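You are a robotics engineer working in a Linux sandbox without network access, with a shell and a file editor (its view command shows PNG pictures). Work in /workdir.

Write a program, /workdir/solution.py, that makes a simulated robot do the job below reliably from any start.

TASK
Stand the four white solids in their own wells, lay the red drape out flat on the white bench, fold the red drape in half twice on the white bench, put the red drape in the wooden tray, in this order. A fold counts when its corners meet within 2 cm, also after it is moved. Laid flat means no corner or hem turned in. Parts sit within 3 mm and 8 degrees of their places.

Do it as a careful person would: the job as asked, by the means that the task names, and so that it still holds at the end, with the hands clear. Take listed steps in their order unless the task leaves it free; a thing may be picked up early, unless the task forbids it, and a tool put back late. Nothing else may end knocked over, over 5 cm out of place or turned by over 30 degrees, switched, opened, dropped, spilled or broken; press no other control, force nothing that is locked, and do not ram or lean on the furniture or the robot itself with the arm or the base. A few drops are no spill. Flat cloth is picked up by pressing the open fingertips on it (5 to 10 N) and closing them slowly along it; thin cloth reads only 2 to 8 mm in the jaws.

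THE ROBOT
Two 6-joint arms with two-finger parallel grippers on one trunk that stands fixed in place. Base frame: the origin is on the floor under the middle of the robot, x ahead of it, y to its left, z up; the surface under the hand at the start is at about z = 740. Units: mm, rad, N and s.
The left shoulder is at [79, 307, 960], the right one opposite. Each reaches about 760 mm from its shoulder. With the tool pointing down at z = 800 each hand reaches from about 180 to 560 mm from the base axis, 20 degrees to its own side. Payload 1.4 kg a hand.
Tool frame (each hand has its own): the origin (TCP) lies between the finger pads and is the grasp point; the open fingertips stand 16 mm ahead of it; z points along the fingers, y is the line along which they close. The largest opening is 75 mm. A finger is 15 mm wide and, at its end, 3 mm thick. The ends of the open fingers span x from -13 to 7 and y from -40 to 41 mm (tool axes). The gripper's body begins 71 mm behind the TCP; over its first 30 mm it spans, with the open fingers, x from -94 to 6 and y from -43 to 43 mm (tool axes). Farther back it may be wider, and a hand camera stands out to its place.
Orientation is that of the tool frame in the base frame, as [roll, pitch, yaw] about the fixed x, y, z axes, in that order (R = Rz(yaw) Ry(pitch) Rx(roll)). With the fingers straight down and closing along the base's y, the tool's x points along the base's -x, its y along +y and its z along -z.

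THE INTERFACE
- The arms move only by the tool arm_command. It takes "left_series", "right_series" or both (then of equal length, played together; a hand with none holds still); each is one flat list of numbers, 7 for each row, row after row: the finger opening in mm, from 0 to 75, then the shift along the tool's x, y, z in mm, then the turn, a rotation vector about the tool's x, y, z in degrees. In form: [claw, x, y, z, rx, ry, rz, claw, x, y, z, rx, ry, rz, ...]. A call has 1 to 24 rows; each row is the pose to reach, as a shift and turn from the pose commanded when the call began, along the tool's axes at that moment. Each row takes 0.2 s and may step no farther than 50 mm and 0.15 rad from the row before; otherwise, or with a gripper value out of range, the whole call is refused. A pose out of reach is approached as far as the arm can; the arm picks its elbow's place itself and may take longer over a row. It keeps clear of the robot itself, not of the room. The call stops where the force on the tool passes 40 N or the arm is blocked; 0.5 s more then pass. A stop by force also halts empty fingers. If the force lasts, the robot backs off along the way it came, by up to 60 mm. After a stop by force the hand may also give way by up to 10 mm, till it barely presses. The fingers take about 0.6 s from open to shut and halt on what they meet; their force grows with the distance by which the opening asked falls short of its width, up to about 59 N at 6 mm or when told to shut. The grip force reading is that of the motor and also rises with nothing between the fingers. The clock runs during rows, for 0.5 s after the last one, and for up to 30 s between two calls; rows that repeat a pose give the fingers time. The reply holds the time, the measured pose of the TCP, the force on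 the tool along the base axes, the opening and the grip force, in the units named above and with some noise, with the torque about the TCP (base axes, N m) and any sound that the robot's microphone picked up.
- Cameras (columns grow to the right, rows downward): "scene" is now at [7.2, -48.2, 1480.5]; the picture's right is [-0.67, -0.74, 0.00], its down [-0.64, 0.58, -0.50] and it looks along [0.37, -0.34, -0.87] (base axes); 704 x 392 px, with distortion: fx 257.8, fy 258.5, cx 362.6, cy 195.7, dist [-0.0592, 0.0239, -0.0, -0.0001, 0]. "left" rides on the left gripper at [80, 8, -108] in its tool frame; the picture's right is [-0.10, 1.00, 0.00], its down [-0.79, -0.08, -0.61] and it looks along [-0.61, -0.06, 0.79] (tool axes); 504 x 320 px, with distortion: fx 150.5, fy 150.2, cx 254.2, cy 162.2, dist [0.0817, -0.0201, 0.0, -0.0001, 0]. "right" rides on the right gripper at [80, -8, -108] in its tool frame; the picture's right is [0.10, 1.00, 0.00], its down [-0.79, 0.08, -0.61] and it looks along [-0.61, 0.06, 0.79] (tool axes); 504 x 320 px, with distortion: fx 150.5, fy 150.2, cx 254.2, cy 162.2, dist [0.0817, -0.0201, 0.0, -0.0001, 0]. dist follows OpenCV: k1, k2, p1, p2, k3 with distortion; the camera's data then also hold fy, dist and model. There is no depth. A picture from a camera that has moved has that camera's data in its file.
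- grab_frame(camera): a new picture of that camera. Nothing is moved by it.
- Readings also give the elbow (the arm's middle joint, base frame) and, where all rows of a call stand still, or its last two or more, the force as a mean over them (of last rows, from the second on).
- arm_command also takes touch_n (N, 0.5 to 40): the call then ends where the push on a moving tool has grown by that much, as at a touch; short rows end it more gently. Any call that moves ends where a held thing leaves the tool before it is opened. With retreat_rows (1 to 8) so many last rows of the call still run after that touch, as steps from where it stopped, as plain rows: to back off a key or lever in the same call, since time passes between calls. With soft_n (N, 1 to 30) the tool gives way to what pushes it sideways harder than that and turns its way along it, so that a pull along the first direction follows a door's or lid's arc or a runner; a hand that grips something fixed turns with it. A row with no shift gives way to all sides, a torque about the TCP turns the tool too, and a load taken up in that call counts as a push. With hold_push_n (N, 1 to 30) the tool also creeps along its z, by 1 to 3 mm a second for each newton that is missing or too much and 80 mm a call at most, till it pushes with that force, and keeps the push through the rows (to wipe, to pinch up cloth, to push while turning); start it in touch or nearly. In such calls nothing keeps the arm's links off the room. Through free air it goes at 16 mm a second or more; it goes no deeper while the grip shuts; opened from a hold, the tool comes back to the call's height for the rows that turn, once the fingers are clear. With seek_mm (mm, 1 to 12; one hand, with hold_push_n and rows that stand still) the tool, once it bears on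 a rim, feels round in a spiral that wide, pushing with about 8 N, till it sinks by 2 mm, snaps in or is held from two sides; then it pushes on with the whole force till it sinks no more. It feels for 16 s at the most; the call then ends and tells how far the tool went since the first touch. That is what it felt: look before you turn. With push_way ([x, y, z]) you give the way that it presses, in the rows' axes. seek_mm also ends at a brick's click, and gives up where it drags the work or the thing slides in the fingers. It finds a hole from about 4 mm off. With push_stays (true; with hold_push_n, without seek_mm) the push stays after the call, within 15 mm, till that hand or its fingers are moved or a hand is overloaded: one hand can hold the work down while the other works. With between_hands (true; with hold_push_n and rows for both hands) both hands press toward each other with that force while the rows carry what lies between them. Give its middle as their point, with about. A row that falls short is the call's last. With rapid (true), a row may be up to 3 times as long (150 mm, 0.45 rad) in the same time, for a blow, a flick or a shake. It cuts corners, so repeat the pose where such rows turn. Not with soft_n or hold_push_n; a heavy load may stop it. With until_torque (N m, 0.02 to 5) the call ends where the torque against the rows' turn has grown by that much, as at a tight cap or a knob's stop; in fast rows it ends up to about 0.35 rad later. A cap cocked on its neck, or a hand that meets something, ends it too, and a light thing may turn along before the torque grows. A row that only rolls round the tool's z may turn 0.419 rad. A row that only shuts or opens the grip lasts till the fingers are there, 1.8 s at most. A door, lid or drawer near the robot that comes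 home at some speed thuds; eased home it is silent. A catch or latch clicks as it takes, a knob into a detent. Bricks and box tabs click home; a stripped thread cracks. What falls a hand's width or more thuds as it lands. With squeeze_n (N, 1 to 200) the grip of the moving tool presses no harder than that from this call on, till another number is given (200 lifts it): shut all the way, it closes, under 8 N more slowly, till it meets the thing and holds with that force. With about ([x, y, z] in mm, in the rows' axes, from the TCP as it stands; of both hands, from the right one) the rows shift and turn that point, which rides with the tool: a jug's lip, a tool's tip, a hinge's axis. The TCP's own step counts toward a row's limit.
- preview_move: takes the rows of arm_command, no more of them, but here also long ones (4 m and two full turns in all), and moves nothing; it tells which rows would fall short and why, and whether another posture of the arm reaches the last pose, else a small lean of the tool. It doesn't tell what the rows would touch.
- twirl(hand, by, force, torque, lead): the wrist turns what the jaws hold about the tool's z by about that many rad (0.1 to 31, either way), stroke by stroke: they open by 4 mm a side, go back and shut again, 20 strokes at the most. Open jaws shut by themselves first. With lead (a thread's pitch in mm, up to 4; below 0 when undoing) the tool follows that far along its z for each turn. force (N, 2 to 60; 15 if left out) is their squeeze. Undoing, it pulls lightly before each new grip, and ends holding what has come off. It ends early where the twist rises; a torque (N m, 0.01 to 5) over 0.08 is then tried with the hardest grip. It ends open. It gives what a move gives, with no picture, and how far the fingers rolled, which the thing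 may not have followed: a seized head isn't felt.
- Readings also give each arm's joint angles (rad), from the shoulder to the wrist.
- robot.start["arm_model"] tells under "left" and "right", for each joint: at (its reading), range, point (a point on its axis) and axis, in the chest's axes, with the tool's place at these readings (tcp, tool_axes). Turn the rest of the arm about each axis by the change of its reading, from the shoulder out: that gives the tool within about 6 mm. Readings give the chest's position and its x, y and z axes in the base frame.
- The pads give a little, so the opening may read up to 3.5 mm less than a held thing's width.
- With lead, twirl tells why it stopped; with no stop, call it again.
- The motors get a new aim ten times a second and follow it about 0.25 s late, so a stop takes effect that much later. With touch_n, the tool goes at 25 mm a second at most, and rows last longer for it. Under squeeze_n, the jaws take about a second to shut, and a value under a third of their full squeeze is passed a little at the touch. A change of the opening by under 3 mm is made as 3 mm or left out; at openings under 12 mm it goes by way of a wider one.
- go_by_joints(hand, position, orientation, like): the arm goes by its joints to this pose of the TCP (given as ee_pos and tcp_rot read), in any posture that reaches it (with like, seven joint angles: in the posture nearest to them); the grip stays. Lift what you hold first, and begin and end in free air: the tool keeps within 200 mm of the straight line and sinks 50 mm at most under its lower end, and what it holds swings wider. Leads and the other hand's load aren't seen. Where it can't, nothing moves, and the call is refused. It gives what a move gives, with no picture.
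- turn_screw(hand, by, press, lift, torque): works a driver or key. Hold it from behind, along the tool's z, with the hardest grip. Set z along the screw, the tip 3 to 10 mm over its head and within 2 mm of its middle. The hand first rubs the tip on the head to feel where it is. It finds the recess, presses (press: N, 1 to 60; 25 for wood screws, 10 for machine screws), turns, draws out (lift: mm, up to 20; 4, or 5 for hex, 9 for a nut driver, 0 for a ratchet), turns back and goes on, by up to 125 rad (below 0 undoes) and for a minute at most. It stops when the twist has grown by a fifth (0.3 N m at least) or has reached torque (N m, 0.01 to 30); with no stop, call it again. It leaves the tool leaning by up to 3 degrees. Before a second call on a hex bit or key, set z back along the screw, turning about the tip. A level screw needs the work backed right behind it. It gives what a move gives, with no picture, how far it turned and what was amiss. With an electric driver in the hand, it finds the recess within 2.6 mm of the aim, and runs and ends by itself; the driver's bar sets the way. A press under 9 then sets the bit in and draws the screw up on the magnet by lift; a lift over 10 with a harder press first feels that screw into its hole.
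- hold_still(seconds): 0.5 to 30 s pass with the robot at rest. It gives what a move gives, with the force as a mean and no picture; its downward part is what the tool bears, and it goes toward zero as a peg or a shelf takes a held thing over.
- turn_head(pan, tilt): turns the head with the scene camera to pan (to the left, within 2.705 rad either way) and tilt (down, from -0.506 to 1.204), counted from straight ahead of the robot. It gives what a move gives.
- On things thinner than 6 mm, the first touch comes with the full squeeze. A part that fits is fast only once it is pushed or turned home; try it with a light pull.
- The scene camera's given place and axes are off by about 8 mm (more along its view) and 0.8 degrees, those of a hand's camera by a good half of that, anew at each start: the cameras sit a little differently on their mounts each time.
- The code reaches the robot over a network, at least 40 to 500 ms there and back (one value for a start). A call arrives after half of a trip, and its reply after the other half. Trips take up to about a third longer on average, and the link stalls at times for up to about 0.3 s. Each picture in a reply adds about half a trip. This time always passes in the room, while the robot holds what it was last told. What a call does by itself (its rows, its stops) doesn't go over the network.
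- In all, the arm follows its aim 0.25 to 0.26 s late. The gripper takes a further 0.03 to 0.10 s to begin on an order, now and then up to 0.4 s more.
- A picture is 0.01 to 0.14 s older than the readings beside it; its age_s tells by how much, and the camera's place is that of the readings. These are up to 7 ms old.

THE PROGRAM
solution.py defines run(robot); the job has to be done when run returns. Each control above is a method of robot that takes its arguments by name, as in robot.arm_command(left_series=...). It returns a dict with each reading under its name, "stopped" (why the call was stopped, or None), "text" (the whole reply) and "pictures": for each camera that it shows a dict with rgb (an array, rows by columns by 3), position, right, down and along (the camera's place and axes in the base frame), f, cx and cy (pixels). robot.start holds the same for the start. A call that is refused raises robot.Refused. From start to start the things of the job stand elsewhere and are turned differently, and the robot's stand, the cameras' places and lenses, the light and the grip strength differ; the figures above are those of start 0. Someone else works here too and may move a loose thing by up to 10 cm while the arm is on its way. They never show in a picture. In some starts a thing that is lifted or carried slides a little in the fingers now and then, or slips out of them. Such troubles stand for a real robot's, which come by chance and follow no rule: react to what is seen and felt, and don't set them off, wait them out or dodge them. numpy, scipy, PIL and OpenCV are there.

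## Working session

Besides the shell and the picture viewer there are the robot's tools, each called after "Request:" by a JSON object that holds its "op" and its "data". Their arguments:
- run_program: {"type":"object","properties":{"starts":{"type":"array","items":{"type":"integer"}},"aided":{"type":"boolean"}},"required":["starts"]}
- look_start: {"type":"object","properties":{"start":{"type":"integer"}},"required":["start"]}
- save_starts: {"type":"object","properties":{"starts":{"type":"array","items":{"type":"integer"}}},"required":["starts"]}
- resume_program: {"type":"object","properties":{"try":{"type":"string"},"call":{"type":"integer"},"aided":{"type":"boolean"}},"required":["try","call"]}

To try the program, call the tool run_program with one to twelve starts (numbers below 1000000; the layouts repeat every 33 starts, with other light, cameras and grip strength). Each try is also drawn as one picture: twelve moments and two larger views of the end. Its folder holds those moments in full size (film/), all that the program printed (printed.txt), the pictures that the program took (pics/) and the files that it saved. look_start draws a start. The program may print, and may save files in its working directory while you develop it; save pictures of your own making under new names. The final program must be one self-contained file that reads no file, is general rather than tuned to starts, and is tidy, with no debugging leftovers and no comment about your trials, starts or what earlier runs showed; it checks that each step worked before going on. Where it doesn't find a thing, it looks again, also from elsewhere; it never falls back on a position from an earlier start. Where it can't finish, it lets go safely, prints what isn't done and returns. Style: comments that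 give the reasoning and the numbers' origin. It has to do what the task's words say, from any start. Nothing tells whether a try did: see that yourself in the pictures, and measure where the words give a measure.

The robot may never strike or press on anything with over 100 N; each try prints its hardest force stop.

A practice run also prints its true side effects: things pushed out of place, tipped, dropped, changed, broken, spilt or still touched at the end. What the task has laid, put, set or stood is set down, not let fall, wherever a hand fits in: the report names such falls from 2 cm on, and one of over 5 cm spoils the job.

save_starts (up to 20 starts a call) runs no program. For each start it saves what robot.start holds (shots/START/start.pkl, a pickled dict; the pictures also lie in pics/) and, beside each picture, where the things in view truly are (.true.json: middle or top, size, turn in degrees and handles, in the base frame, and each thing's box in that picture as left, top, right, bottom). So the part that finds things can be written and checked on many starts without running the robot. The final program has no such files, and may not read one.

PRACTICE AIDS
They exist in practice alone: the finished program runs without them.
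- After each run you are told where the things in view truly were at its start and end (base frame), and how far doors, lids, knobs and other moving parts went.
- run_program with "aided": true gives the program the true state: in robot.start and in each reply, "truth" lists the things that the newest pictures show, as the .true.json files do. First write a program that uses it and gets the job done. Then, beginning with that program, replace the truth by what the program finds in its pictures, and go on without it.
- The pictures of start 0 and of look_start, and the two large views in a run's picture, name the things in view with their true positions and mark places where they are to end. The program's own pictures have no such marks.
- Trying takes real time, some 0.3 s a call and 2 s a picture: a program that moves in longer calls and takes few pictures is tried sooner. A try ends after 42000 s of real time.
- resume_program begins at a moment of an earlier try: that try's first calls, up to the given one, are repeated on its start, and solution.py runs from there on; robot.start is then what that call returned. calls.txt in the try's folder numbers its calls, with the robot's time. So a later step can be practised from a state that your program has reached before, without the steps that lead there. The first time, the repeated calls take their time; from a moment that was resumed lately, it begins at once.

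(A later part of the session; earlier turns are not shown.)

```bash
cd /workdir && cat src/50_cell.py src/70_see_drape.py
```

```text
# ------------------------------------------------------------------- survey

LEANS = sorted(np.radians(np.arange(-55, 56, 5)), key=abs)
EASY = 0.25  # the least ease at which a grip is tried


def find_bench(views, middle, yaws):
    """The bench's top, searched for round a guess of its middle."""
    cells = np.mgrid[-90:91:5, -210:211:5, 0:1].reshape(3, -1).T
    best = -np.inf, None
    for yaw in yaws:
        bench, shifts = BENCH.at(at_height(middle, BENCH.p[2]), rz(yaw)), cells @ rz(yaw).T
        scores = solid_score(bench, views, shifts=shifts, blur=1.2)
        if scores.max() > best[0]:
            best = scores.max(), bench.at(bench.p + shifts[scores.argmax()])
    return fit_solid(best[1], views, spread=(15, 15, 0, 0, 0, 0.05), reaches=(2, 2))


def find_furnishing(view):
    """The holder, the tray and the board in a scene view; None for what it doesn't show."""
    wood, bare = (from_above(view, m, HOLDER.p[2]) for m in (view.wood, view.white & (view.grey > 0.45)))
    holder, holder_seen = find_square(HOLDER, wood - bare, bare - 2 * wood)
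    wood[holder.gap(MAP + holder.p * UP) < 30] = 0
    tray, tray_seen = find_square(TRAY, wood - bare / 2, -wood)
    blue = from_above(view, view.blue, BOARD.p[2])
    board, board_seen = find_square(BOARD, blue, -blue)
    # The robot may hide most of the tray, and the solids half of the board.
    return (holder if holder_seen > 0.5 else None, tray if tray_seen > 0.04 else None,
            board if board_seen > 0.15 else None)


def find_heap(view):
    """A box round the drape, as an obstacle; None if the view doesn't show it."""
    red = np.uint8(from_above(view, view.red, BENCH_Z + 15) > 0.5)
    count, labels, stats, _ = cv2.connectedComponentsWithStats(cv2.morphologyEx(red, cv2.MORPH_OPEN, disc(3)))
    if count < 2:
        return None
    cells = MAP[labels == 1 + stats[1:, cv2.CC_STAT_AREA].argmax()]
    middle, (across, length), angle = cv2.minAreaRect(cells[:, :2].copy())
    # Its skirts are low, so the box is a little smaller than its outline.
    box = Prism("drape", 4, 0.85 * across, 65.0, top=65.0, length=0.85 * length)
    return box.at(at_height(middle, box.rest_z), rz(np.radians(angle)))


def room_round(thing, others):
    """The least gap, seen from above, between a thing and the others; below zero where they overlap."""
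    def beyond(a, b):
        return (((b.place(b.corners) - a.p) @ a.R @ a.faces.T).min(0) - a.depths).max()

    return min(max(beyond(thing, other), beyond(other, thing)) for other in others)


def spread_out(arm, poses, count):
    """So many of the poses, as unlike in their joint angles as can be, in a short order."""
    joints = np.array([arm.joints(*pose) for pose in poses]).reshape(-1, 6)
    weighted = joints * [1.5, 1, 1, 1, 1, 0.7]
    chosen = [0][:len(poses)]
    while len(chosen) < min(count, len(poses)):
        chosen.append(norm(weighted[:, None] - weighted[chosen]).min(1).argmax())
    return [poses[i] for i in sorted(chosen, key=lambda i: joints[i, 5], reverse=arm.aim[5] > 0)]


class Handle:
    """A grip on the holder or the tray: the fingertips' place and the hand's yaw in the thing's axes."""

    def __init__(self, point, yaw, width):
        self.point, self.yaw, self.width, self.opening = point, yaw, width, width + 24

    def pose(self, thing, lean):
        R = tool_turn(thing.yaw + self.yaw, lean)
        return thing.place(self.point) - TIP * R[2, 2] * UP, R


class Cell(Rig):
    """The robot with its cameras, and what it knows of the bench."""

    def __init__(self, robot):
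        super().__init__(robot)
        self.cameras = {arm: Camera(arm.hand, robot.start, arm) for arm in self.arms}
        self.cameras[None] = Camera("scene", robot.start)
        self.holder = self.tray = self.board = self.bench = self.heap = None
        self.solids, self.seated, self.vacated = {}, set(), []
        self.homes = {}  # where the things stood that have been shifted out of the way
        self.first_glance = None
        self.chance = np.random.default_rng(0)

    def look(self, arm=None):
        """A view from an arm's hand, or from the head."""
        camera = self.cameras[arm]
        return View(camera, self.robot.grab_frame(camera=camera.name)["pictures"][camera.name])

    def wall_gap(self, centres, radii):
        """Clearance of balls from the bench's back edge, where the wall is."""
        return (self.bench.across / 2 - (centres - self.bench.p) @ self.bench.R[:, 0] - radii).min()

    def edge_gap(self, points):
        """How far points lie inside the bench's outline."""
        return (self.bench.depths - (points - self.bench.p) @ self.bench.R @ self.bench.faces.T).min(-1)

    def nearest_arm(self, p):
        return min(self.arms, key=lambda arm: norm(p - arm.shoulder))

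    def obstacles(self, but=None):
        things = [self.holder, self.tray, self.board, self.heap, *self.solids.values()]
        return [thing for thing in things if thing and (not but or thing.name != but.name)]

    def ease(self, arm, p, R, balls, obstacles):
        """The least margin of a pose and of the way up from it: 0 for none, near 1 for ample."""
        if R[2, 2] > -0.4 or norm(p - arm.shoulder) > 780:
            return -9.0
        margin = arm.leeway(p, R) / 0.2
        if margin > 0:
            centres, radii = p + balls[:, :3] @ R.T, balls[:, 3]
            # The farther back on the hand, the less exactly its place is known.
            ample = 6 + 0.08 * norm(balls[:, :3])
            margin = min(1.0, margin, arm.leeway(p + LIFT * UP, R) / 0.2, self.wall_gap(centres, radii) / 40,
                         ((centres[:, 2] - BENCH_Z - radii) / ample).min())
            for thing in obstacles:
                gap = ((thing.gap(centres) - radii) / ample).min()
                margin = min(margin, 0.8 + gap / 5 if thing is self.heap else gap)  # the drape may be brushed
        # Of equals, take an upright hand with its wrist little rolled.
        return margin - 0.3 * (1 + R[2, 2]) - 0.02 * abs(arm.joints(p, R)[5])

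    def viewpoints(self, arm, target, nearest, count):
        """Poses in free air that show target above the fingertips, from as near as the arm gets."""
        azimuth, poses = heading(target - arm.shoulder), []
        for distance in np.linspace(nearest, 480, 1500):
            lean, slant, roll, aside, more = self.chance.uniform(
                [-0.15, -0.45, -1.5, -0.2, 0], [0.75, 0.45, 1.5, 0.2, 70])
            R = rz(azimuth) @ ry(-lean) @ rx(slant) @ tool_turn(roll)
            p = target - R @ ((distance + more) * unit([-0.29, aside, 1]) + self.cameras[arm].mount[0])
            centres, radii = p + OPEN_HAND[:, :3] @ R.T, OPEN_HAND[:, 3]
            if ((centres[:, 2] - radii).min() > CLEAR_Z and self.wall_gap(centres, radii) > 90
                    and arm.leeway(p, R) > 0.1):
                poses.append((p, R))
                if len(poses) == 5 * count:
                    break
        return spread_out(arm, poses, count)

    def inspect(self, arm, target, nearest, count):
        """Views of target from several sides."""
        views = []
        self.park([other for other in self.arms if other is not arm])
        for pose in self.viewpoints(arm, target, nearest, count):
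            try:
                self.travel(arm, *pose, claw=OPEN, rest=3)
            except Stopped as trouble:
                print(f"Looking from where the {arm.hand} arm stopped: {trouble}")
            views.append(self.look(arm))
        return views

    def overview(self):
        """Scene views, with the head turned if need be, till holder, tray and board are found."""
        pan, tilt = self.robot.start["head pan, tilt"]
        views, things = [], [None] * 3
        for turn in (0.0, 0.45, -0.45):
            if turn:
                self.note(self.robot.turn_head(pan=pan + turn, tilt=tilt))
            views.append(self.look())
            things = [old or new for old, new in zip(things, find_furnishing(views[-1]))]
            if all(things):
                self.holder, self.tray, self.board = things
                return views
        raise Failed("the holder, the tray and the parts board are not all to be seen")

    def survey(self):
        """Find the furnishing and calibrate the cameras and arms on it."""
        self.park(self.arms)
        views = self.overview()
        self.holder = with_wells_turned_right(self.holder, views)
        # The board and the tray stand toward the bench's two ends, along its front.
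        back = heading(self.board.p - self.tray.p) - np.pi / 2
        self.bench = find_bench(views, (self.board.p + self.tray.p) / 2 + 190 * level(back),
                                back + np.radians(np.arange(-22, 22)))
        for arm in self.arms:
            arm.wall = self.bench.R[:, 0], self.bench.R[:, 0] @ self.bench.p + self.bench.across / 2
        for arm in (self.right, self.left):
            targets = sorted([(self.holder.p, 230), (self.tray.p, 340)],
                             key=lambda target: norm(target[0] - arm.shoulder))
            for target, count in zip(targets, (5, 4)):
                views += self.inspect(arm, *target, count)
        calibrate(views, [self.holder, self.tray])
        self.bench = find_bench(views, self.bench.p, self.bench.yaw + np.radians([-1, 0, 1]))
        self.first_glance = self.glance()

    def refind(self, thing, view, hiding=()):
        """Take the holder's or the tray's pose from a view, if that shows it."""
        seated = [self.solids[name] for name in self.seated]
        found = refind_wood(thing, view, seated + list(hiding))
        if found:
            self.note_moved(thing, found)
        return bool(found)

    def note_moved(self, thing, to):
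        for name in self.seated if thing is self.holder else ():
            self.solids[name] = self.solids[name].within(thing.p, thing.R).carried_by(to.p, to.R)
        thing.p, thing.R = to.p, to.R

    def glance(self):
        """A view from the head with the arms out of the way; notes what has been moved."""
        self.park(self.arms)
        view = self.look()
        for arm in self.arms:
            view.mask_arm(arm)
        self.heap = find_heap(view)
        for thing in (self.holder, self.tray):
            found = refind_wood(thing, view, [self.solids[name] for name in self.seated])
            if found and norm(found.p - thing.p) > 12:
                self.note_moved(thing, found)
        return view

    def neighbours(self, thing):
        """What stays where it is when the holder or the tray is shifted."""
        return [other for other in self.obstacles(but=thing) if thing.gap(at_height(other.p, thing.p[2])) > 0]

    def handles(self, thing):
        """Where the holder or the tray can be gripped, in its own axes: fingertip place, yaw, width."""
        sides = np.arange(4) * np.pi / 2
        if thing is self.tray:
            walls = [(rz(side) @ [along, 137, -2], side, 5.0) for side in sides for along in range(-105, 106, 35)]
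        else:
            # The wall between an empty well and the outside, or a seated solid that can't turn in its well.
            walls = [(centre + rz(side) @ [0, 29, -10], side, 16.0)
                     for name, (centre, _) in WELLS.items() if name not in self.seated
                     for side in sides if centre @ rz(side)[:, 1] > 0]
            walls += [(WELLS[shape.name][0] + 10 * UP, yaw, shape.across)
                      for shape in (CUBE, HEXAGON) if shape.name in self.seated
                      for yaw in np.arange(shape.sides // 2) * 2 * np.pi / shape.sides]
        return [Handle(point, yaw + flip, width) for point, yaw, width in walls for flip in (0, np.pi)]

    def shift_plan(self, thing, goal):
        """The ease, arm, handle and lean of the easiest way to slide the holder or the tray to goal."""
        best, fixed = (-np.inf,), self.neighbours(thing)
        for arm, handle in itertools.product(self.arms, self.handles(thing)):
            balls = hand_balls(handle.opening)
            balls = balls[balls[:, 2] < 0]  # the fingertips go into the thing
            near = [other for other in self.obstacles() if other is thing or other.gap(thing.place(handle.point)) > 0]
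            lever = norm(np.cross(thing.R @ handle.point, unit(goal.p - thing.p)))
            for lean in LEANS:
                ease = np.inf
                for body, obstacles in ((thing, near), (goal, fixed), (goal.at((thing.p + goal.p) / 2), fixed)):
                    if ease > best[0]:
                        ease = min(ease, self.ease(arm, *handle.pose(body, lean), balls, obstacles) - lever / 600)
                best = max(best, (ease, arm, handle, lean), key=first)
        return best

    def shift(self, thing, goal):
        """Slide the holder or the tray along the bench to goal."""
        self.homes.setdefault(thing.name, thing.at(thing.p))
        # Far out, the soft arm cannot make small corrections, so less is asked with each try.
        for within in (12, 16, 24, 32, 38):
            if norm(thing.p - goal.p) < within and abs(wrap(thing.yaw - goal.yaw)) < 0.15:
                return
            ease, arm, handle, lean = self.shift_plan(thing, goal)
            print("shift", thing.name, (goal.p - thing.p)[:2], round(np.degrees(wrap(goal.yaw - thing.yaw))), "%.2f" % ease, arm.hand, handle.point, handle.width, round(np.degrees(lean)), "call", SPY[0].calls)  # dev
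            if ease < -0.1:
                break
            try:
                self.slide(thing, goal, arm, handle, lean)
            except Stopped as trouble:
                print(f"Shifting the {thing.name} was stopped: {trouble}")
                self.let_go([arm], handle.opening)
                self.glance()
        raise Failed(f"the {thing.name} could not be shifted")

    def slide(self, thing, goal, arm, handle, lean):
        """One try at shifting; it ends early if the thing is not where it was."""
        self.park([other for other in self.arms if other is not arm])
        self.travel(arm, *handle.pose(thing.raised(LIFT), lean), claw=handle.opening, rest=3)
        before = thing.p
        if not self.refind(thing, self.look(arm)) or norm(thing.p - before) > 20:
            self.refind(thing, self.glance())
            if norm(thing.p - before) > 12:
                return
            self.travel(arm, *handle.pose(thing.raised(LIFT), lean), rest=0)
        self.move(arm, *handle.pose(thing.raised(28), lean), step=15)
        self.settle([arm])
        self.move(arm, *handle.pose(thing, lean), step=6, rest=1)
        self.stay([arm], 4, claw=0.0)
        print("   width", arm.width)  # dev
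        if abs(arm.width - handle.width) < 3 + 0.3 * handle.width:
            held = thing.within(*arm.pose)
            self.move(arm, *handle.pose(goal.raised(1), lean), step=8)
            self.settle([arm], within=6)
            if arm.width > handle.width / 4:
                self.note_moved(thing, goal.at(at_height(held.carried_by(*arm.pose).p, thing.p[2])))
        self.let_go([arm], handle.opening - 8)
        if not self.refind(thing, self.look(arm)):
            self.refind(thing, self.glance())
# ---------------------------------------------------------- seeing the drape

CLOTH_Z = BENCH_Z + 1.5
OUTLINE_STEP = 2.0
ZOOM = 3  # outlines are traced in a picture enlarged so many times


def cloth_mask(view):
    """The drape in the enlarged picture, cut where its colour is half blended with the ground's."""
    # This mix of the colours is near zero for white, grey, wood and blue alike.
    redness = view.colour @ np.float32([1, -2, 1])
    core = cv2.morphologyEx(np.uint8(view.red & (redness > 0.05)), cv2.MORPH_OPEN, disc(1))
    share = redness / np.maximum(cv2.dilate(cv2.blur(redness, (3, 3)), disc(2)), 0.05)
    share = np.maximum(share * cv2.dilate(core, disc(2)), cv2.erode(core, disc(1)))
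    return np.uint8(cv2.resize(share, None, fx=ZOOM, fy=ZOOM, interpolation=cv2.INTER_LINEAR) > 0.5)


def fit_line(points):
    """A point on the best line, its direction from the first point on, and the scatter about it."""
    middle = points.mean(0)
    _, spread, axes = np.linalg.svd(points - middle, full_matrices=False)
    return middle, axes[0] * np.sign(axes[0] @ (points[-1] - points[0])), spread[1] / len(points) ** 0.5


def crossing(one, other):
    """Where two fitted lines meet."""
    return one[0] + one[1] * np.linalg.lstsq(np.array([one[1], -other[1]]).T, other[0] - one[0], rcond=None)[0][0]


class Tip:
    """A place where an outline juts out, with the two edges that lead away from it."""

    def __init__(self, outline, index):
        self.index = index
        runs = [outline.run(index, way * DRAPE) for way in (1, -1)]
        # The picture's blur rounds off the first few millimetres.
        lines = [fit_line(run[3:22]) for run in runs]
        _, self.hems, scatters = zip(*lines)
        self.angle = np.arccos(np.clip(np.dot(*self.hems), -1, 1))
        self.bluntness = norm(crossing(*lines) - runs[0][0])
        self.p = crossing(*lines) if self.bluntness < 7 else runs[0][0]
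        self.scatter = max(scatters)
        self.lengths = [self.smooth_length(run) for run in runs]
        inside = self.p + np.mgrid[8:41:4, 8:41:4].reshape(2, -1).T @ np.array(self.hems)
        self.roughness = np.log(sample(outline.view.grey, outline.view.project(inside)) + 0.02).std()
        doubts = [(self.angle - np.pi / 2) / 0.2, self.bluntness / 10, self.scatter / 1.0, self.roughness / 0.1,
                  60 / sum(self.lengths)]
        self.cornerness = 1 / (1 + np.square(doubts).sum() ** 2)

    @staticmethod
    def smooth_length(run):
        """How far an edge goes on without a kink."""
        ways = unit(run[10:] - run[3:-7])
        kinks = np.append((ways[7:] * ways[:-7]).sum(1) < np.cos(0.4), True)
        return (kinks.argmax() + 12) * OUTLINE_STEP


class Outline:
    """The drape's outline in a view, as points on the bench, anticlockwise."""

    def __init__(self, view):
        self.view = view
        contours = cv2.findContours(cloth_mask(view), cv2.RETR_EXTERNAL, cv2.CHAIN_APPROX_NONE)[0]
        contour = max(contours, key=cv2.contourArea, default=())
        if len(contour) < 60 * ZOOM:
            raise Failed("the drape is not to be seen")
        points = view.on_plane((contour[:, 0] + 0.5) / ZOOM - 0.5, CLOTH_Z)
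        points = np.clip(np.mean([np.roll(points, k, 0) for k in range(-2, 3)], 0), -1200, 1200)
        area = cv2.contourArea(np.float32(points[:, :2]), oriented=True)
        points, self.area = points[::1 if area > 0 else -1], abs(area)
        way = np.cumsum(norm(points - np.roll(points, 1, 0)))
        stops = np.arange(0, way[-1], OUTLINE_STEP)
        self.points = np.array([np.interp(stops, way, k, period=way[-1]) for k in points.T]).T

    def run(self, index, length):
        """The points from index on for so many mm, clockwise if that is below zero."""
        steps = np.sign(length) * np.arange(abs(length) / OUTLINE_STEP)
        return self.points[(index + steps.astype(int)) % len(self.points)]

    def tips(self):
        ahead, behind = (unit(np.roll(self.points, k, 0) - self.points) for k in (-9, 9))
        turn = np.arctan2(np.cross(ahead, behind)[:, 2], -(ahead * behind).sum(1))
        sharpest = turn >= np.max([np.roll(turn, k) for k in range(-9, 10)], 0)
        # Where the robot cuts the outline off, one of its dark parts lies right beside it.
        robot = np.uint8((self.view.open == 0) & ~self.view.red & (self.view.grey < 0.5))
        seen = sample(cv2.dilate(robot, disc(3)), self.view.project(self.points)) == 0
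        return [Tip(self, i) for i in np.flatnonzero(sharpest & seen & (turn > 0.45))]

    def end(self, way):
        """The tip that lies farthest that way."""
        return Tip(self, (self.points @ way).argmax())

    def chord(self, place, way):
        """The first and the last point of the outline on the line that runs through a place that way."""
        off = abs((self.points - place) @ np.cross(UP, way))
        points = self.points[off < off.min() + OUTLINE_STEP]
        return points[np.argsort(points @ way)[[0, -1]]]

    def lack(self, place):
        """How far a place lies outside the outline."""
        return -cv2.pointPolygonTest(np.float32(self.points[:, :2]), tuple(place[:2]), True)

    def agreement(self, view, place):
        """How well another view agrees on the cloth round a place: its overlap over the union."""
        spots = at_height(place, CLOTH_Z) + np.mgrid[-90:91:6, -90:91:6, 0:1].reshape(3, -1).T
        (was_red, was_bare), (is_red, is_bare) = (sample(np.dstack([v.red & v.open, v.bench]), v.project(spots)).T
                                                  for v in (self.view, view))
        overlap = (was_red & is_red).sum() + 1
        return overlap / (overlap + (was_red & is_bare | was_bare & is_red).sum())

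    def edge(self, place, out, along):
        """How far beyond a place the edge lies that faces out, over the 50 mm that follow along it; or None."""
        normals = np.cross(unit(np.roll(self.points, -4, 0) - np.roll(self.points, 4, 0)), UP)
        bare = sample(self.view.open, self.view.project(self.points + 3 * normals)) > 0
        beyond, aside = (self.points - place) @ out, (self.points - place) @ along
        beyond = beyond[bare & (normals @ out > 0.85) & (abs(beyond) < 30) & (abs(aside - 25) < 25)]
        return np.median(beyond) if len(beyond) > 5 else None


class Quad:
    """Four corners fitted to an outline, anticlockwise from the far left one as seen along yaw."""

    def __init__(self, outline, yaw):
        self.outline = outline
        box = cv2.boxPoints(cv2.minAreaRect(np.float32(outline.points[:, :2])))
        ways = sorted(box - box.mean(0), key=lambda way: (heading(way) - yaw) % (2 * np.pi))
        # Each corner is the point that lies farthest out between the box's two sides there.
        ends = [(outline.points[:, :2] @ (unit(way - ways[i - 1]) + unit(way - ways[i - 3]))).argmax()
                for i, way in enumerate(ways)]
        runs = [outline.run(a, max(30, (b - a) % len(outline.points)) * OUTLINE_STEP)
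                for a, b in zip(ends, np.roll(ends, -1))]
        # The sides' ends are left out, so that a corner that is turned in is found where it belongs.
        self.corners = np.array([crossing(*(fit_line(run[len(run) // 9:len(run) * 2 // 5])
                                            for run in (runs[i - 1][::-1], runs[i]))) for i in range(4)])
        sides = np.roll(self.corners, -1, 0) - self.corners
        self.p, self.lengths, self.out = self.corners.mean(0), norm(sides), np.cross(unit(sides), UP)
        self.middles = self.corners + sides / 2
        self.blunt = np.array([outline.lack(corner) for corner in self.corners])
        self.waves = np.array([abs((run[len(run) // 9:-len(run) // 9] - corner) @ out).max()
                               for run, corner, out in zip(runs, self.corners, self.out)])
        print("   quad", self.p[:2], "len", self.lengths, "blunt", self.blunt, "waves", self.waves, "area %.3f" % (outline.area / DRAPE ** 2))  # dev
```

```bash
cd /workdir && cat src/85_fold.py src/88_stow.py src/90_job.py src/x_drape.py src/x_full.py
```

```text
# --------------------------------------------------------- folding the drape

STRIP = Prism("drape", 4, HALF, 0.1, length=DRAPE)
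TURNED_STRIP = Prism("drape", 4, DRAPE, 0.1, length=HALF)
PACKET = Prism("drape", 4, HALF, 0.1)  # its x axis points away from the last fold
DABS = 125.0  # from the middle of the once folded drape to the fingertips that slide it
MARGIN = 23.0  # from the free hems to the fingers; farther in, the lower layer lies too firmly to buckle
# The openings down to which the fingers gather, and their push. The lower of two layers needs
# over 7 N to buckle, and once it has, so much would draw a second fold in.
GATHER = (36.0, 13.0), (20.0, 5.0)
HELD_AT = HALF + 6  # the height of the fingertips at which the lifted halves hang just clear


def crowding(cell, sheet, tray):
    """A cost for the room that a sheet lacks."""
    corners = sheet.place(sheet.corners)
    lacks = [ROOM - room_round(sheet, [cell.holder]), ROOM / 2 - room_round(sheet, [cell.board]),
             ROOM - room_round(sheet, [tray]), ROOM - cell.edge_gap(corners).min(), 205 - corners[:, 0].min()]
    return np.square(np.maximum(lacks, 0) / 8).sum()


def side_middles(sheet):
    return sheet.p + np.outer((1, -1), sheet.depths[0] * sheet.R[:, 1])


def check_fold(quad, width, most=14.0):
    """Layers that don't cover each other show as an outline that is too large, or not square."""
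    sides("fold1" if width > HALF else "fold2")  # dev
    excess = abs(quad.lengths - [HALF - 2, width - 1, HALF - 2, width - 1])
    print("   check %.0f" % max(excess.max(), quad.blunt.max(), quad.waves.max()))  # dev
    if max(excess.max(), quad.blunt.max(), quad.waves.max()) > most:
        raise Failed("the corners of the fold do not meet")


class Folding:
    """The third step: two folds.

    Each time, both hands lift the middle line. The halves fall together by their weight, and
    are drawn onto the bench as one. The corners are never pinched, so they stay flat.
    """

    def __init__(self, hands, site):
        self.cell, self.hands, self.site = hands.cell, hands, site
        self.yaw = site.yaw  # across the first fold

    def quad(self, yaw):
        return Quad(Outline(self.cell.glance()), yaw)

    def lift(self, yaw, goal):
        """Lift the middle line, which lies across yaw, over the far side of goal; gives its length when taut."""
        hands = self.hands
        span = norm(fingertips(self.cell.left.goal) - fingertips(self.cell.right.goal))
        hands.raise_both(120, rest=0)
        hands.carry(hands.abreast(goal, span, (150, HELD_AT)), rz(goal.yaw - yaw), step=20)
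        return hands.stretch(span + 30)

    def leave(self, goal):
        """Let go of the fold, and look at what has been laid."""
        self.hands.release(-goal.R[:, 0], 24, np.outer((-20, -45), goal.R[:, 0]) + 12 * UP)
        quad = self.quad(goal.yaw)
        show(quad.outline.view, [], "folded"); trace(self.cell, "folded", goal, False); keep(self.cell, site=(self.site.p, self.site.R), yaw=goal.yaw)  # dev
        return quad

    def first(self):
        cell, hands, quad = self.cell, self.hands, self.quad(self.site.yaw)
        strips = [STRIP.at([x, self.site.p[1] + y, BENCH_Z], self.site.R)
                  for x, y in itertools.product(range(410, 451, 10), range(-100, 101, 10))]
        goal = min(strips, key=lambda strip: (
            crowding(cell, strip, cell.tray) + (strip.p[1] / 200) ** 2 + (strip.p[0] - 420) ** 2 / 900))
        span = self.lift(self.gather(quad, Pleat.margin), goal)
        hands.carry(hands.abreast(goal, span, (150, HELD_AT)), step=10, rest=4)
        trace(cell, "hang", goal, False)  # dev
        # The way down begins shallow, so that a corner that hangs ahead is brushed back, not run over.
        hands.carry(hands.abreast(goal, span, (135, 186), (55, 152), (-42, 42), (-62, 20), (-105, 20)),
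                    tilted(-goal.R[:, 0], 45), step=16)
        check_fold(self.leave(goal), DRAPE)

    def can_halve(self, left, right):
        return self.hands.pair(*zip(middle_pleats(left, right, (Pleat.margin, MARGIN))))

    def turned_places(self, quad):
        """Where both hands get at the middle of the once folded drape side by side, the best first."""
        def cost(sheet):
            halfway = sheet.at((sheet.p + quad.p) / 2, rz((sheet.yaw + heading(quad.out[0])) / 2))
            return (sum(crowding(self.cell, place, self.cell.tray) for place in (sheet, halfway))
                    + np.square([norm(sheet.p - quad.p) / 80, (sheet.yaw - 0.5) / 0.25, max(0, sheet.p[1] - 40) / 70]).sum())

        places = [TURNED_STRIP.at([x, quad.p[1] + y, BENCH_Z], rz(np.radians(yaw))) for x, y, yaw in itertools.product(
            range(380, 461, 20), range(-120, 121, 20), range(0, 46, 5))]
        # It comes to lie a little off its aim.
        for aside, sheet in itertools.product((25, 10), sorted(places, key=cost)[:150]):
            if all(self.can_halve(*side_middles(sheet.at(sheet.p + [12, y, 0], rz(sheet.yaw + turn))))
                   for y, turn in itertools.product((aside, -aside), (0.1, 0.0))):
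                yield sheet

    def second(self):
        """Turn the once folded drape till both hands get at its middle, and halve it."""
        for _ in range(4):
            quad = self.quad(self.yaw)
            along = unit(quad.middles[0] - quad.middles[2])
            if self.yaw != self.site.yaw and self.can_halve(*quad.middles[1::2]):
                return self.finish(heading(along))
            goal = next(self.turned_places(quad), None)
            if not goal:
                break
            print("   turned", goal.p[:2], round(np.degrees(goal.yaw)))  # dev
            self.hands.draw(quad.outline, quad.p + np.outer((DABS, -DABS), along), goal.p, goal.yaw - heading(along))
            self.yaw = goal.yaw - np.pi / 2
            keep(self.cell, site=(self.site.p, self.site.R), yaw=goal.yaw)  # dev
        raise Failed("there is no room for the second fold")

    def off_middle(self, quad, pleats):
        """How far along their way the true middle of each side lies from the pleats on it.

        The head's camera and a hand disagree by some 3 mm, so each hand also looks at the ends of its side.
        """
        hands, way = self.hands, pleats[0].way
        inward, offs, shifts = np.outer((1, -1), unit(pleats[1].p - pleats[0].p)), np.zeros(2), ([], [])
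        for sign in 1, -1:
            hands.hover(hands.pair(*([MiddlePleat(pleat.inner + sign * far * way, way, far / 200) for far in (100, 50, 0)]
                                     for pleat in pleats)))
            for i, arm in enumerate(self.cell.arms):
                view, end = self.cell.look(arm), pleats[i].p + sign * quad.lengths[2 * i] / 2 * way - 8 * inward[i]
                show(view, [], "end" + view.camera.name[0], [[end]], 1)  # dev
                afar = quad.outline.edge(end, sign * way, inward[i]) or 0.0
                offs[i] += sign * afar / 2
                # A slanting view takes an edge that stands up for one that lies farther off.
                if unit(view.p - end)[2] > 0.6 and view.red.mean() > 0.05:
                    near = Outline(view).edge(end, sign * way, inward[i])
                    shifts[i].extend([] if near is None else [sign * (near - afar)])
        print("   ends", offs, *map(np.array, shifts))  # dev
        return offs + [np.mean(shift or 0) for shift in shifts]

    def gather(self, quad, margin):
        """Pleat the middle line of a quad; gives the yaw across it."""
        cell, hands = self.cell, self.hands
        pleats = middle_pleats(*quad.middles[::2], (Pleat.margin, margin))
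        grips, way = hands.pair(*zip(pleats)), pleats[0].way
        if not grips:
            raise Failed("the middle of the drape is out of reach")
        trace(cell, "before", STRIP.at(at_height(quad.p, BENCH_Z), rz(heading(way))), False)  # dev
        # The cloth kinks every 17 mm, and the ridge only forms at the middle kink if the fingers stand within 6 mm of it.
        grips = [Grip(grip.arm, MiddlePleat(grip.pinch.inner + off * way, way), grip.yaw, grip.lean)
                 for grip, off in zip(grips, self.off_middle(quad, pleats))]
        hands.approach(grips, quad.outline)
        self.raise_ridge(grips)
        self.raise_ridge([grip for grip in grips if grip.arm.width < EMPTY])
        return heading(way)

    def raise_ridge(self, grips):
        """Gather the cloth under the fingers; they are lifted off it for the last of their way."""
        cell, arms = self.cell, [grip.arm for grip in grips]
        if not grips:
            return
        self.hands.press(grips, GATHER[0][1], within=1.6)
        trace(cell, "pressed", look=False)  # dev
        for opening, force in GATHER:
            cell.stay(arms, 3, push=-force * UP, claw=opening, rest=1)
        cell.play({arm: arm.line(arm.goal[0] + 1.5 * UP, rows=2) for arm in arms})
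        cell.stay(arms, 2, claw=0.0)
        trace(cell, "shut", look=False)  # dev
        self.hands.held.update({grip.arm: grip for grip in grips})
        cell.play({arm: arm.line(arm.goal[0] + 14 * UP, step=7) for arm in arms})

    def finish(self, yaw):
        cell, hands, quad = self.cell, self.hands, self.quad(yaw)
        packets = [PACKET.at([x, y, BENCH_Z], rz(np.radians(turn)))
                   for x, y, turn in itertools.product(range(380, 421, 10), range(-240, 101, 20), range(0, 26, 5))]
        # Off to the right, the hands hold the drape more upright if it faces the robot.
        goal = min(packets, key=lambda packet: (
            sum(crowding(cell, packet.at(packet.place(x * level(0))), cell.tray) for x in (-30, 120))
            + np.square([packet.p[1] / 100, (packet.p[0] - 380) / 25, (packet.yaw + packet.p[1] / 800) / 0.15]).sum()))
        print("   packet", goal.p[:2], round(np.degrees(goal.yaw)))  # dev
        # Four layers hang fanned out by some 40 mm, the less from a slack fold and from hands that lean the way they go.
        span = self.lift(self.gather(quad, MARGIN), goal) - 10
        hands.carry(hands.abreast(goal, span, (170, HELD_AT + 10)), tilted(-goal.R[:, 0], 45), step=14, rest=0)
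        x = next((x for x in (240, 220, 200) if hands.can_hold(hands.abreast(goal, span, (x, HELD_AT)))), 180)
        hands.carry(hands.abreast(goal, span, (x, HELD_AT + 10), (x, HELD_AT)), step=14, rest=5)
        print("   from", x); trace(cell, "hang", goal, False)  # dev
        # The lowest layer lands with a belly, of which a drag over the bench takes out a third of its length.
        descent = np.array([(-10, 182), (-60, 168), (-120, 156), (-260, 36), (-275, 20)]) + (x, 0)
        hands.carry(hands.abreast(goal, span, *descent, (-105, 20)), step=16)
        check_fold(self.leave(goal), HALF)
        return goal.yaw
# --------------------------------------------------------- stowing the drape

BERTH = TRAY.across / 2 + 60 + HALF / 2  # from the tray's middle to the packet's; the slanted fingers need the 60 mm
TRAY_FLOOR = 5.0
OVER_RIM = 48.0  # the tray's rim is 28 mm high
DRAWN_TO = -66.0  # where the fingertips end on the tray's axis, when the packet is in its middle
SCOOPED = 20.0  # how far the lower fingers slide, from 17 mm before the outline; farther, they roll the fold over


def lip_grips(hands, ends, kind=Scoop, tray=None):
    """Grips on the two pleats by which the last fold was made, given the fold's ends; they still stand up as lips."""
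    return hands.pair(*zip(middle_pleats(*ends, (Pleat.margin, MARGIN), kind)), tray=tray)


class Stowing:
    """The last step: both hands draw the packet by its last fold over the tray's rim.

    Hung up, it would fall apart, and drawn by one hand, its top layer creeps. The hands only work
    side by side toward the robot, so the packet is slid away and the tray is shifted in front of it.
    """

    def __init__(self, hands, yaw):
        self.cell, self.hands, self.yaw = hands.cell, hands, yaw
        self.in_vain = []  # where the packet has been lined up and could not be gripped

    def quad(self, yaw):
        quad = Quad(Outline(self.cell.glance()), yaw)
        self.yaw = heading(quad.middles[3] - quad.middles[1])
        return quad

    def faced(self, tray, yaw):
        """The tray's frame on the bench, with the axis that is nearest to yaw as its x."""
        return tray.at(at_height(tray.p, BENCH_Z), rz(yaw + wrap(tray.yaw - yaw, np.pi / 2)))

    def is_workable(self, frame, tray):
        """Whether both hands get at the packet before a tray that stands so, and at the tray's near side."""
        lip = BERTH - HALF / 2
        stations = (lip + 20, -10, Scoop), (lip + 20, 20, Scoop), (lip - 4, -20, Scoop), (DRAWN_TO + 10, 0, MiddlePleat)
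        return all(lip_grips(self.hands, frame.place(np.array([[x, y + HALF / 2, 0], [x, y - HALF / 2, 0]])), kind, tray)
                   for x, y, kind in stations)

    def plan(self, start):
        """Where the tray and the holder are to stand, and where the packet is to lie."""
        cell, plans = self.cell, []
        for x, y, yaw in itertools.product(range(315, 391, 15), range(-400, 101, 25), np.radians(range(-20, 31, 5))):
            turn = wrap(yaw - cell.tray.yaw, np.pi / 2)
            tray = cell.tray.at([x, y, cell.tray.p[2]], rz(turn) @ cell.tray.R)
            packet = PACKET.at(at_height(tray.p + BERTH * level(yaw), BENCH_Z), rz(yaw))
            reach = norm((near_hem(packet) - [arm.shoulder for arm in cell.arms])[:, :2]).max()
            cost = ((norm(tray.p - cell.tray.p) + norm(packet.p - start.p)) / 150 + abs(turn) / 0.5
                    + crowding(cell, packet, tray) + 3 * pinched(x - 310, 25) + 3 * pinched(LAY_REACH - reach, 70)
                    + 10 * sum(norm(packet.p - p) < 40 for p in self.in_vain))
            plans += [(cost, tray, packet)] * bool(cost < np.inf)
        for _, tray, packet in sorted(plans, key=first):
            way = [packet.at(packet.p + t * (start.p - packet.p), rz(packet.yaw + t * (start.yaw - packet.yaw)))
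                   for t in (0.0, 0.25, 0.5, 0.75)]
            cell.heap = cell.heap.at(at_height(packet.p, cell.heap.p[2]), packet.R)  # by the time the tray moves
            if (all(room_round(thing, way) > 10 for thing in (cell.tray, cell.board))
                    and cell.edge_gap(packet.place(packet.corners)).min() > 10 and can_slide(cell, cell.tray, tray)
                    and self.is_workable(self.faced(tray, packet.yaw), tray) and cell.shift_plan(cell.tray, tray)[0] > 0
                    and self.hands.slide_plan(start.p, packet.p, packet.yaw - start.yaw)):
                holder = nearest_place(cell, cell.holder, 120,
                                       lambda goal: room_round(goal, way) > ROOM / (1 + 2 * (goal is cell.holder)))
                if holder:
                    print("   berth", tray.p[:2], packet.p[:2], round(np.degrees(packet.yaw)), (holder.p - cell.holder.p)[:2])  # dev
                    return tray, holder, packet
        raise Failed("there is no room to draw the drape into the tray")

    def line_up(self, quad):
        cell, (tray, holder, packet) = self.cell, self.plan(PACKET.at(quad.p, rz(self.yaw)))
        cell.shift(cell.holder, holder)
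        if norm(packet.p - quad.p) > 15 or abs(packet.yaw - self.yaw) > 0.1:
            self.hands.slide(quad.outline, quad.p, packet.p, packet.yaw - self.yaw)
            quad = self.quad(packet.yaw)
        if norm(packet.p - quad.p) < 30 and abs(packet.yaw - self.yaw) < 0.2:
            cell.shift(cell.tray, tray.at(tray.p + (quad.p - packet.p) * [1, 1, 0]))

    def pull(self, quad, grips, frame):
        cell, hands = self.cell, self.hands
        hands.approach(grips, quad.outline)
        trace(cell, "over", frame, False)  # dev
        hands.scoop(grips, SCOOPED)
        trace(cell, "clasped", frame, cell.right)  # dev
        span, axis = norm(grips[0].pinch.p - grips[1].pinch.p), frame.R[:, 0]
        hands.carry({grip.arm: [grip.pinch.p + 5 * axis + 20 * UP, grip.pinch.p - 8 * axis + 38 * UP] for grip in grips}, step=10, rest=0)
        trace(cell, "lifted", frame, False)  # dev
        hands.carry(hands.abreast(frame, span, (140, OVER_RIM), (DRAWN_TO + 40, OVER_RIM - 6), (DRAWN_TO, TRAY_FLOOR + 20)),
                    rz(frame.yaw - self.yaw), step=14)
        trace(cell, "drawn", frame, False)  # dev
        self.yaw = frame.yaw
        hands.release(-axis, 26, [-14 * axis + 18 * UP])

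    def run(self):
        cell, centred = self.cell, False
        for _ in range(9):
            quad = self.quad(self.yaw)
            frame = self.faced(cell.tray, self.yaw)
            ahead, aside, _ = (quad.p - frame.p) @ frame.R
            show(quad.outline.view, [cell.tray], "stow"); trace(cell, "stow", frame, False); print("   ahead %.0f aside %.0f turn %.2f" % (ahead, aside, self.yaw - frame.yaw)); keep(cell, site=(SHEET.p, SHEET.R), yaw=self.yaw)  # dev
            if max(abs(ahead), abs(aside)) < TRAY.across / 2:
                if centred or abs((quad.outline.points - frame.p) @ frame.R)[:, :2].max() < TRAY.across / 2:
                    return check_fold(quad, HALF, 18.0)
                # Some of it lies on the rim.
                self.hands.slide(quad.outline, quad.p, frame.p, frame.yaw - self.yaw)
                centred = True
                continue
            if -15 < ahead - BERTH < 25 and abs(aside) < 25 and abs(self.yaw - frame.yaw) < 0.2:
                grips = lip_grips(self.hands, quad.corners[1:3])
                if grips:
                    self.pull(quad, grips, frame)
                    continue
                self.in_vain.append(quad.p)
            self.line_up(quad)
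        raise Failed("the drape would not lie within the tray")
# -------------------------------------------------------------------- the job

STEPS = ["stand the solids in their wells", "lay the drape out flat", "fold the drape twice",
         "put the drape in the tray"]
ATTEMPTS = 5


class Job:
    """The steps in their order, each begun again when it goes wrong."""

    def __init__(self, robot):
        self.cell = Cell(robot)
        self.hands = Hands(self.cell)
        self.seating, self.spreading = Seating(self.cell), Spreading(self.hands)
        self.done = 0  # how many of the steps

    def persist(self, step):
        """Run a step, and again as long as it fails before it has disturbed the drape."""
        for _ in range(3):
            try:
                return step()
            except Moved as trouble:
                print(f"Looking again: {trouble}.")
                self.hands.give_up(self.spreading.site)
        raise Failed("the drape could not be gripped")

    def drape(self):
        for _ in range(ATTEMPTS):
            self.done = 1
            self.spreading.run()
            try:
                self.done, folding = 2, Folding(self.hands, self.spreading.site)
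                sides("flat")  # dev
                self.persist(folding.first)
                stowing = Stowing(self.hands, self.persist(folding.second))
                self.done = 3
                self.persist(stowing.run)
                self.done = 4
                sides("end"); again(self)  # dev
                return
            except Failed as trouble:
                print(f"Laying the drape out again: {trouble}.")
                self.hands.give_up(self.spreading.site)
                self.spreading.folded, self.spreading.by_hem = True, 0
        raise Failed("the drape did not come out right in any attempt")

    def work(self):
        self.cell.survey()
        self.seating.run()
        print("SEATED call", SPY[0].calls, "real %.0f" % (time.time() - T0)); keep(self.cell)  # dev
        self.drape()

    def free_hands(self):
        """After a step has been given up: let go of what is still held, and stand clear."""
        if any(arm.claw == 0 for arm in self.cell.arms):
            self.hands.give_up(self.spreading.site)
        self.cell.park(self.cell.arms)

    def put_back(self, thing):
        """Slide the tray or the holder back to where it stood, or up to 25 mm short of it if that is easier."""
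        cell, home = self.cell, self.cell.homes.get(thing and thing.name)
        if not home:
            return
        cell.glance()
        for short in 25, 10, 0:
            print("   from home", thing.name, (thing.p - home.p)[:2], round(np.degrees(wrap(thing.yaw - home.yaw))))  # dev
            if norm(thing.p - home.p) < 36 and abs(wrap(thing.yaw - home.yaw)) < 0.35:
                break
            goals = [home] + [home.at(home.p + short * level(way)) for way in np.arange(8) * np.pi / 4]
            cell.shift(thing, max(goals, key=lambda goal: min(cell.shift_plan(thing, goal)[0], 0.4)
                                  - 0.05 * (goal is not home) + can_slide(cell, thing, goal)))
            if thing is cell.holder and self.done:
                self.seating.finish()

    def run(self):
        cell = self.cell
        for part in (self.work, self.free_hands, lambda: self.put_back(cell.tray),
                     lambda: self.put_back(cell.holder), self.free_hands):
            try:
                part()
            except (Failed, cell.robot.Refused) as trouble:
                print(f"Giving this up: {trouble}.")
                print(traceback.format_exc())  # dev
        print("Not done: " + "; ".join(STEPS[self.done:]) + "." if self.done < len(STEPS) else "All steps are done.")


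def run(robot):
    Job(robot).run()
def again(job): pass


def main(robot):
    globals().update(LIMIT=4500)
    exec(dict(l.split(" ", 1) for l in open("/tmp/bystart").read().strip().split("\n")).get(str(START), ""), globals())
    job = Job(robot); job.seating.run = job.seating.finish = lambda: unseated(job.cell)
    try: job.run()
    finally: print("DONE", job.done, "calls", robot.calls)
def again(job): pass


def main(robot):
    globals().update(LIMIT=8400)
    job = Job(robot)
    try: job.run()
    finally: print("DONE", job.done, "calls", robot.calls)
```

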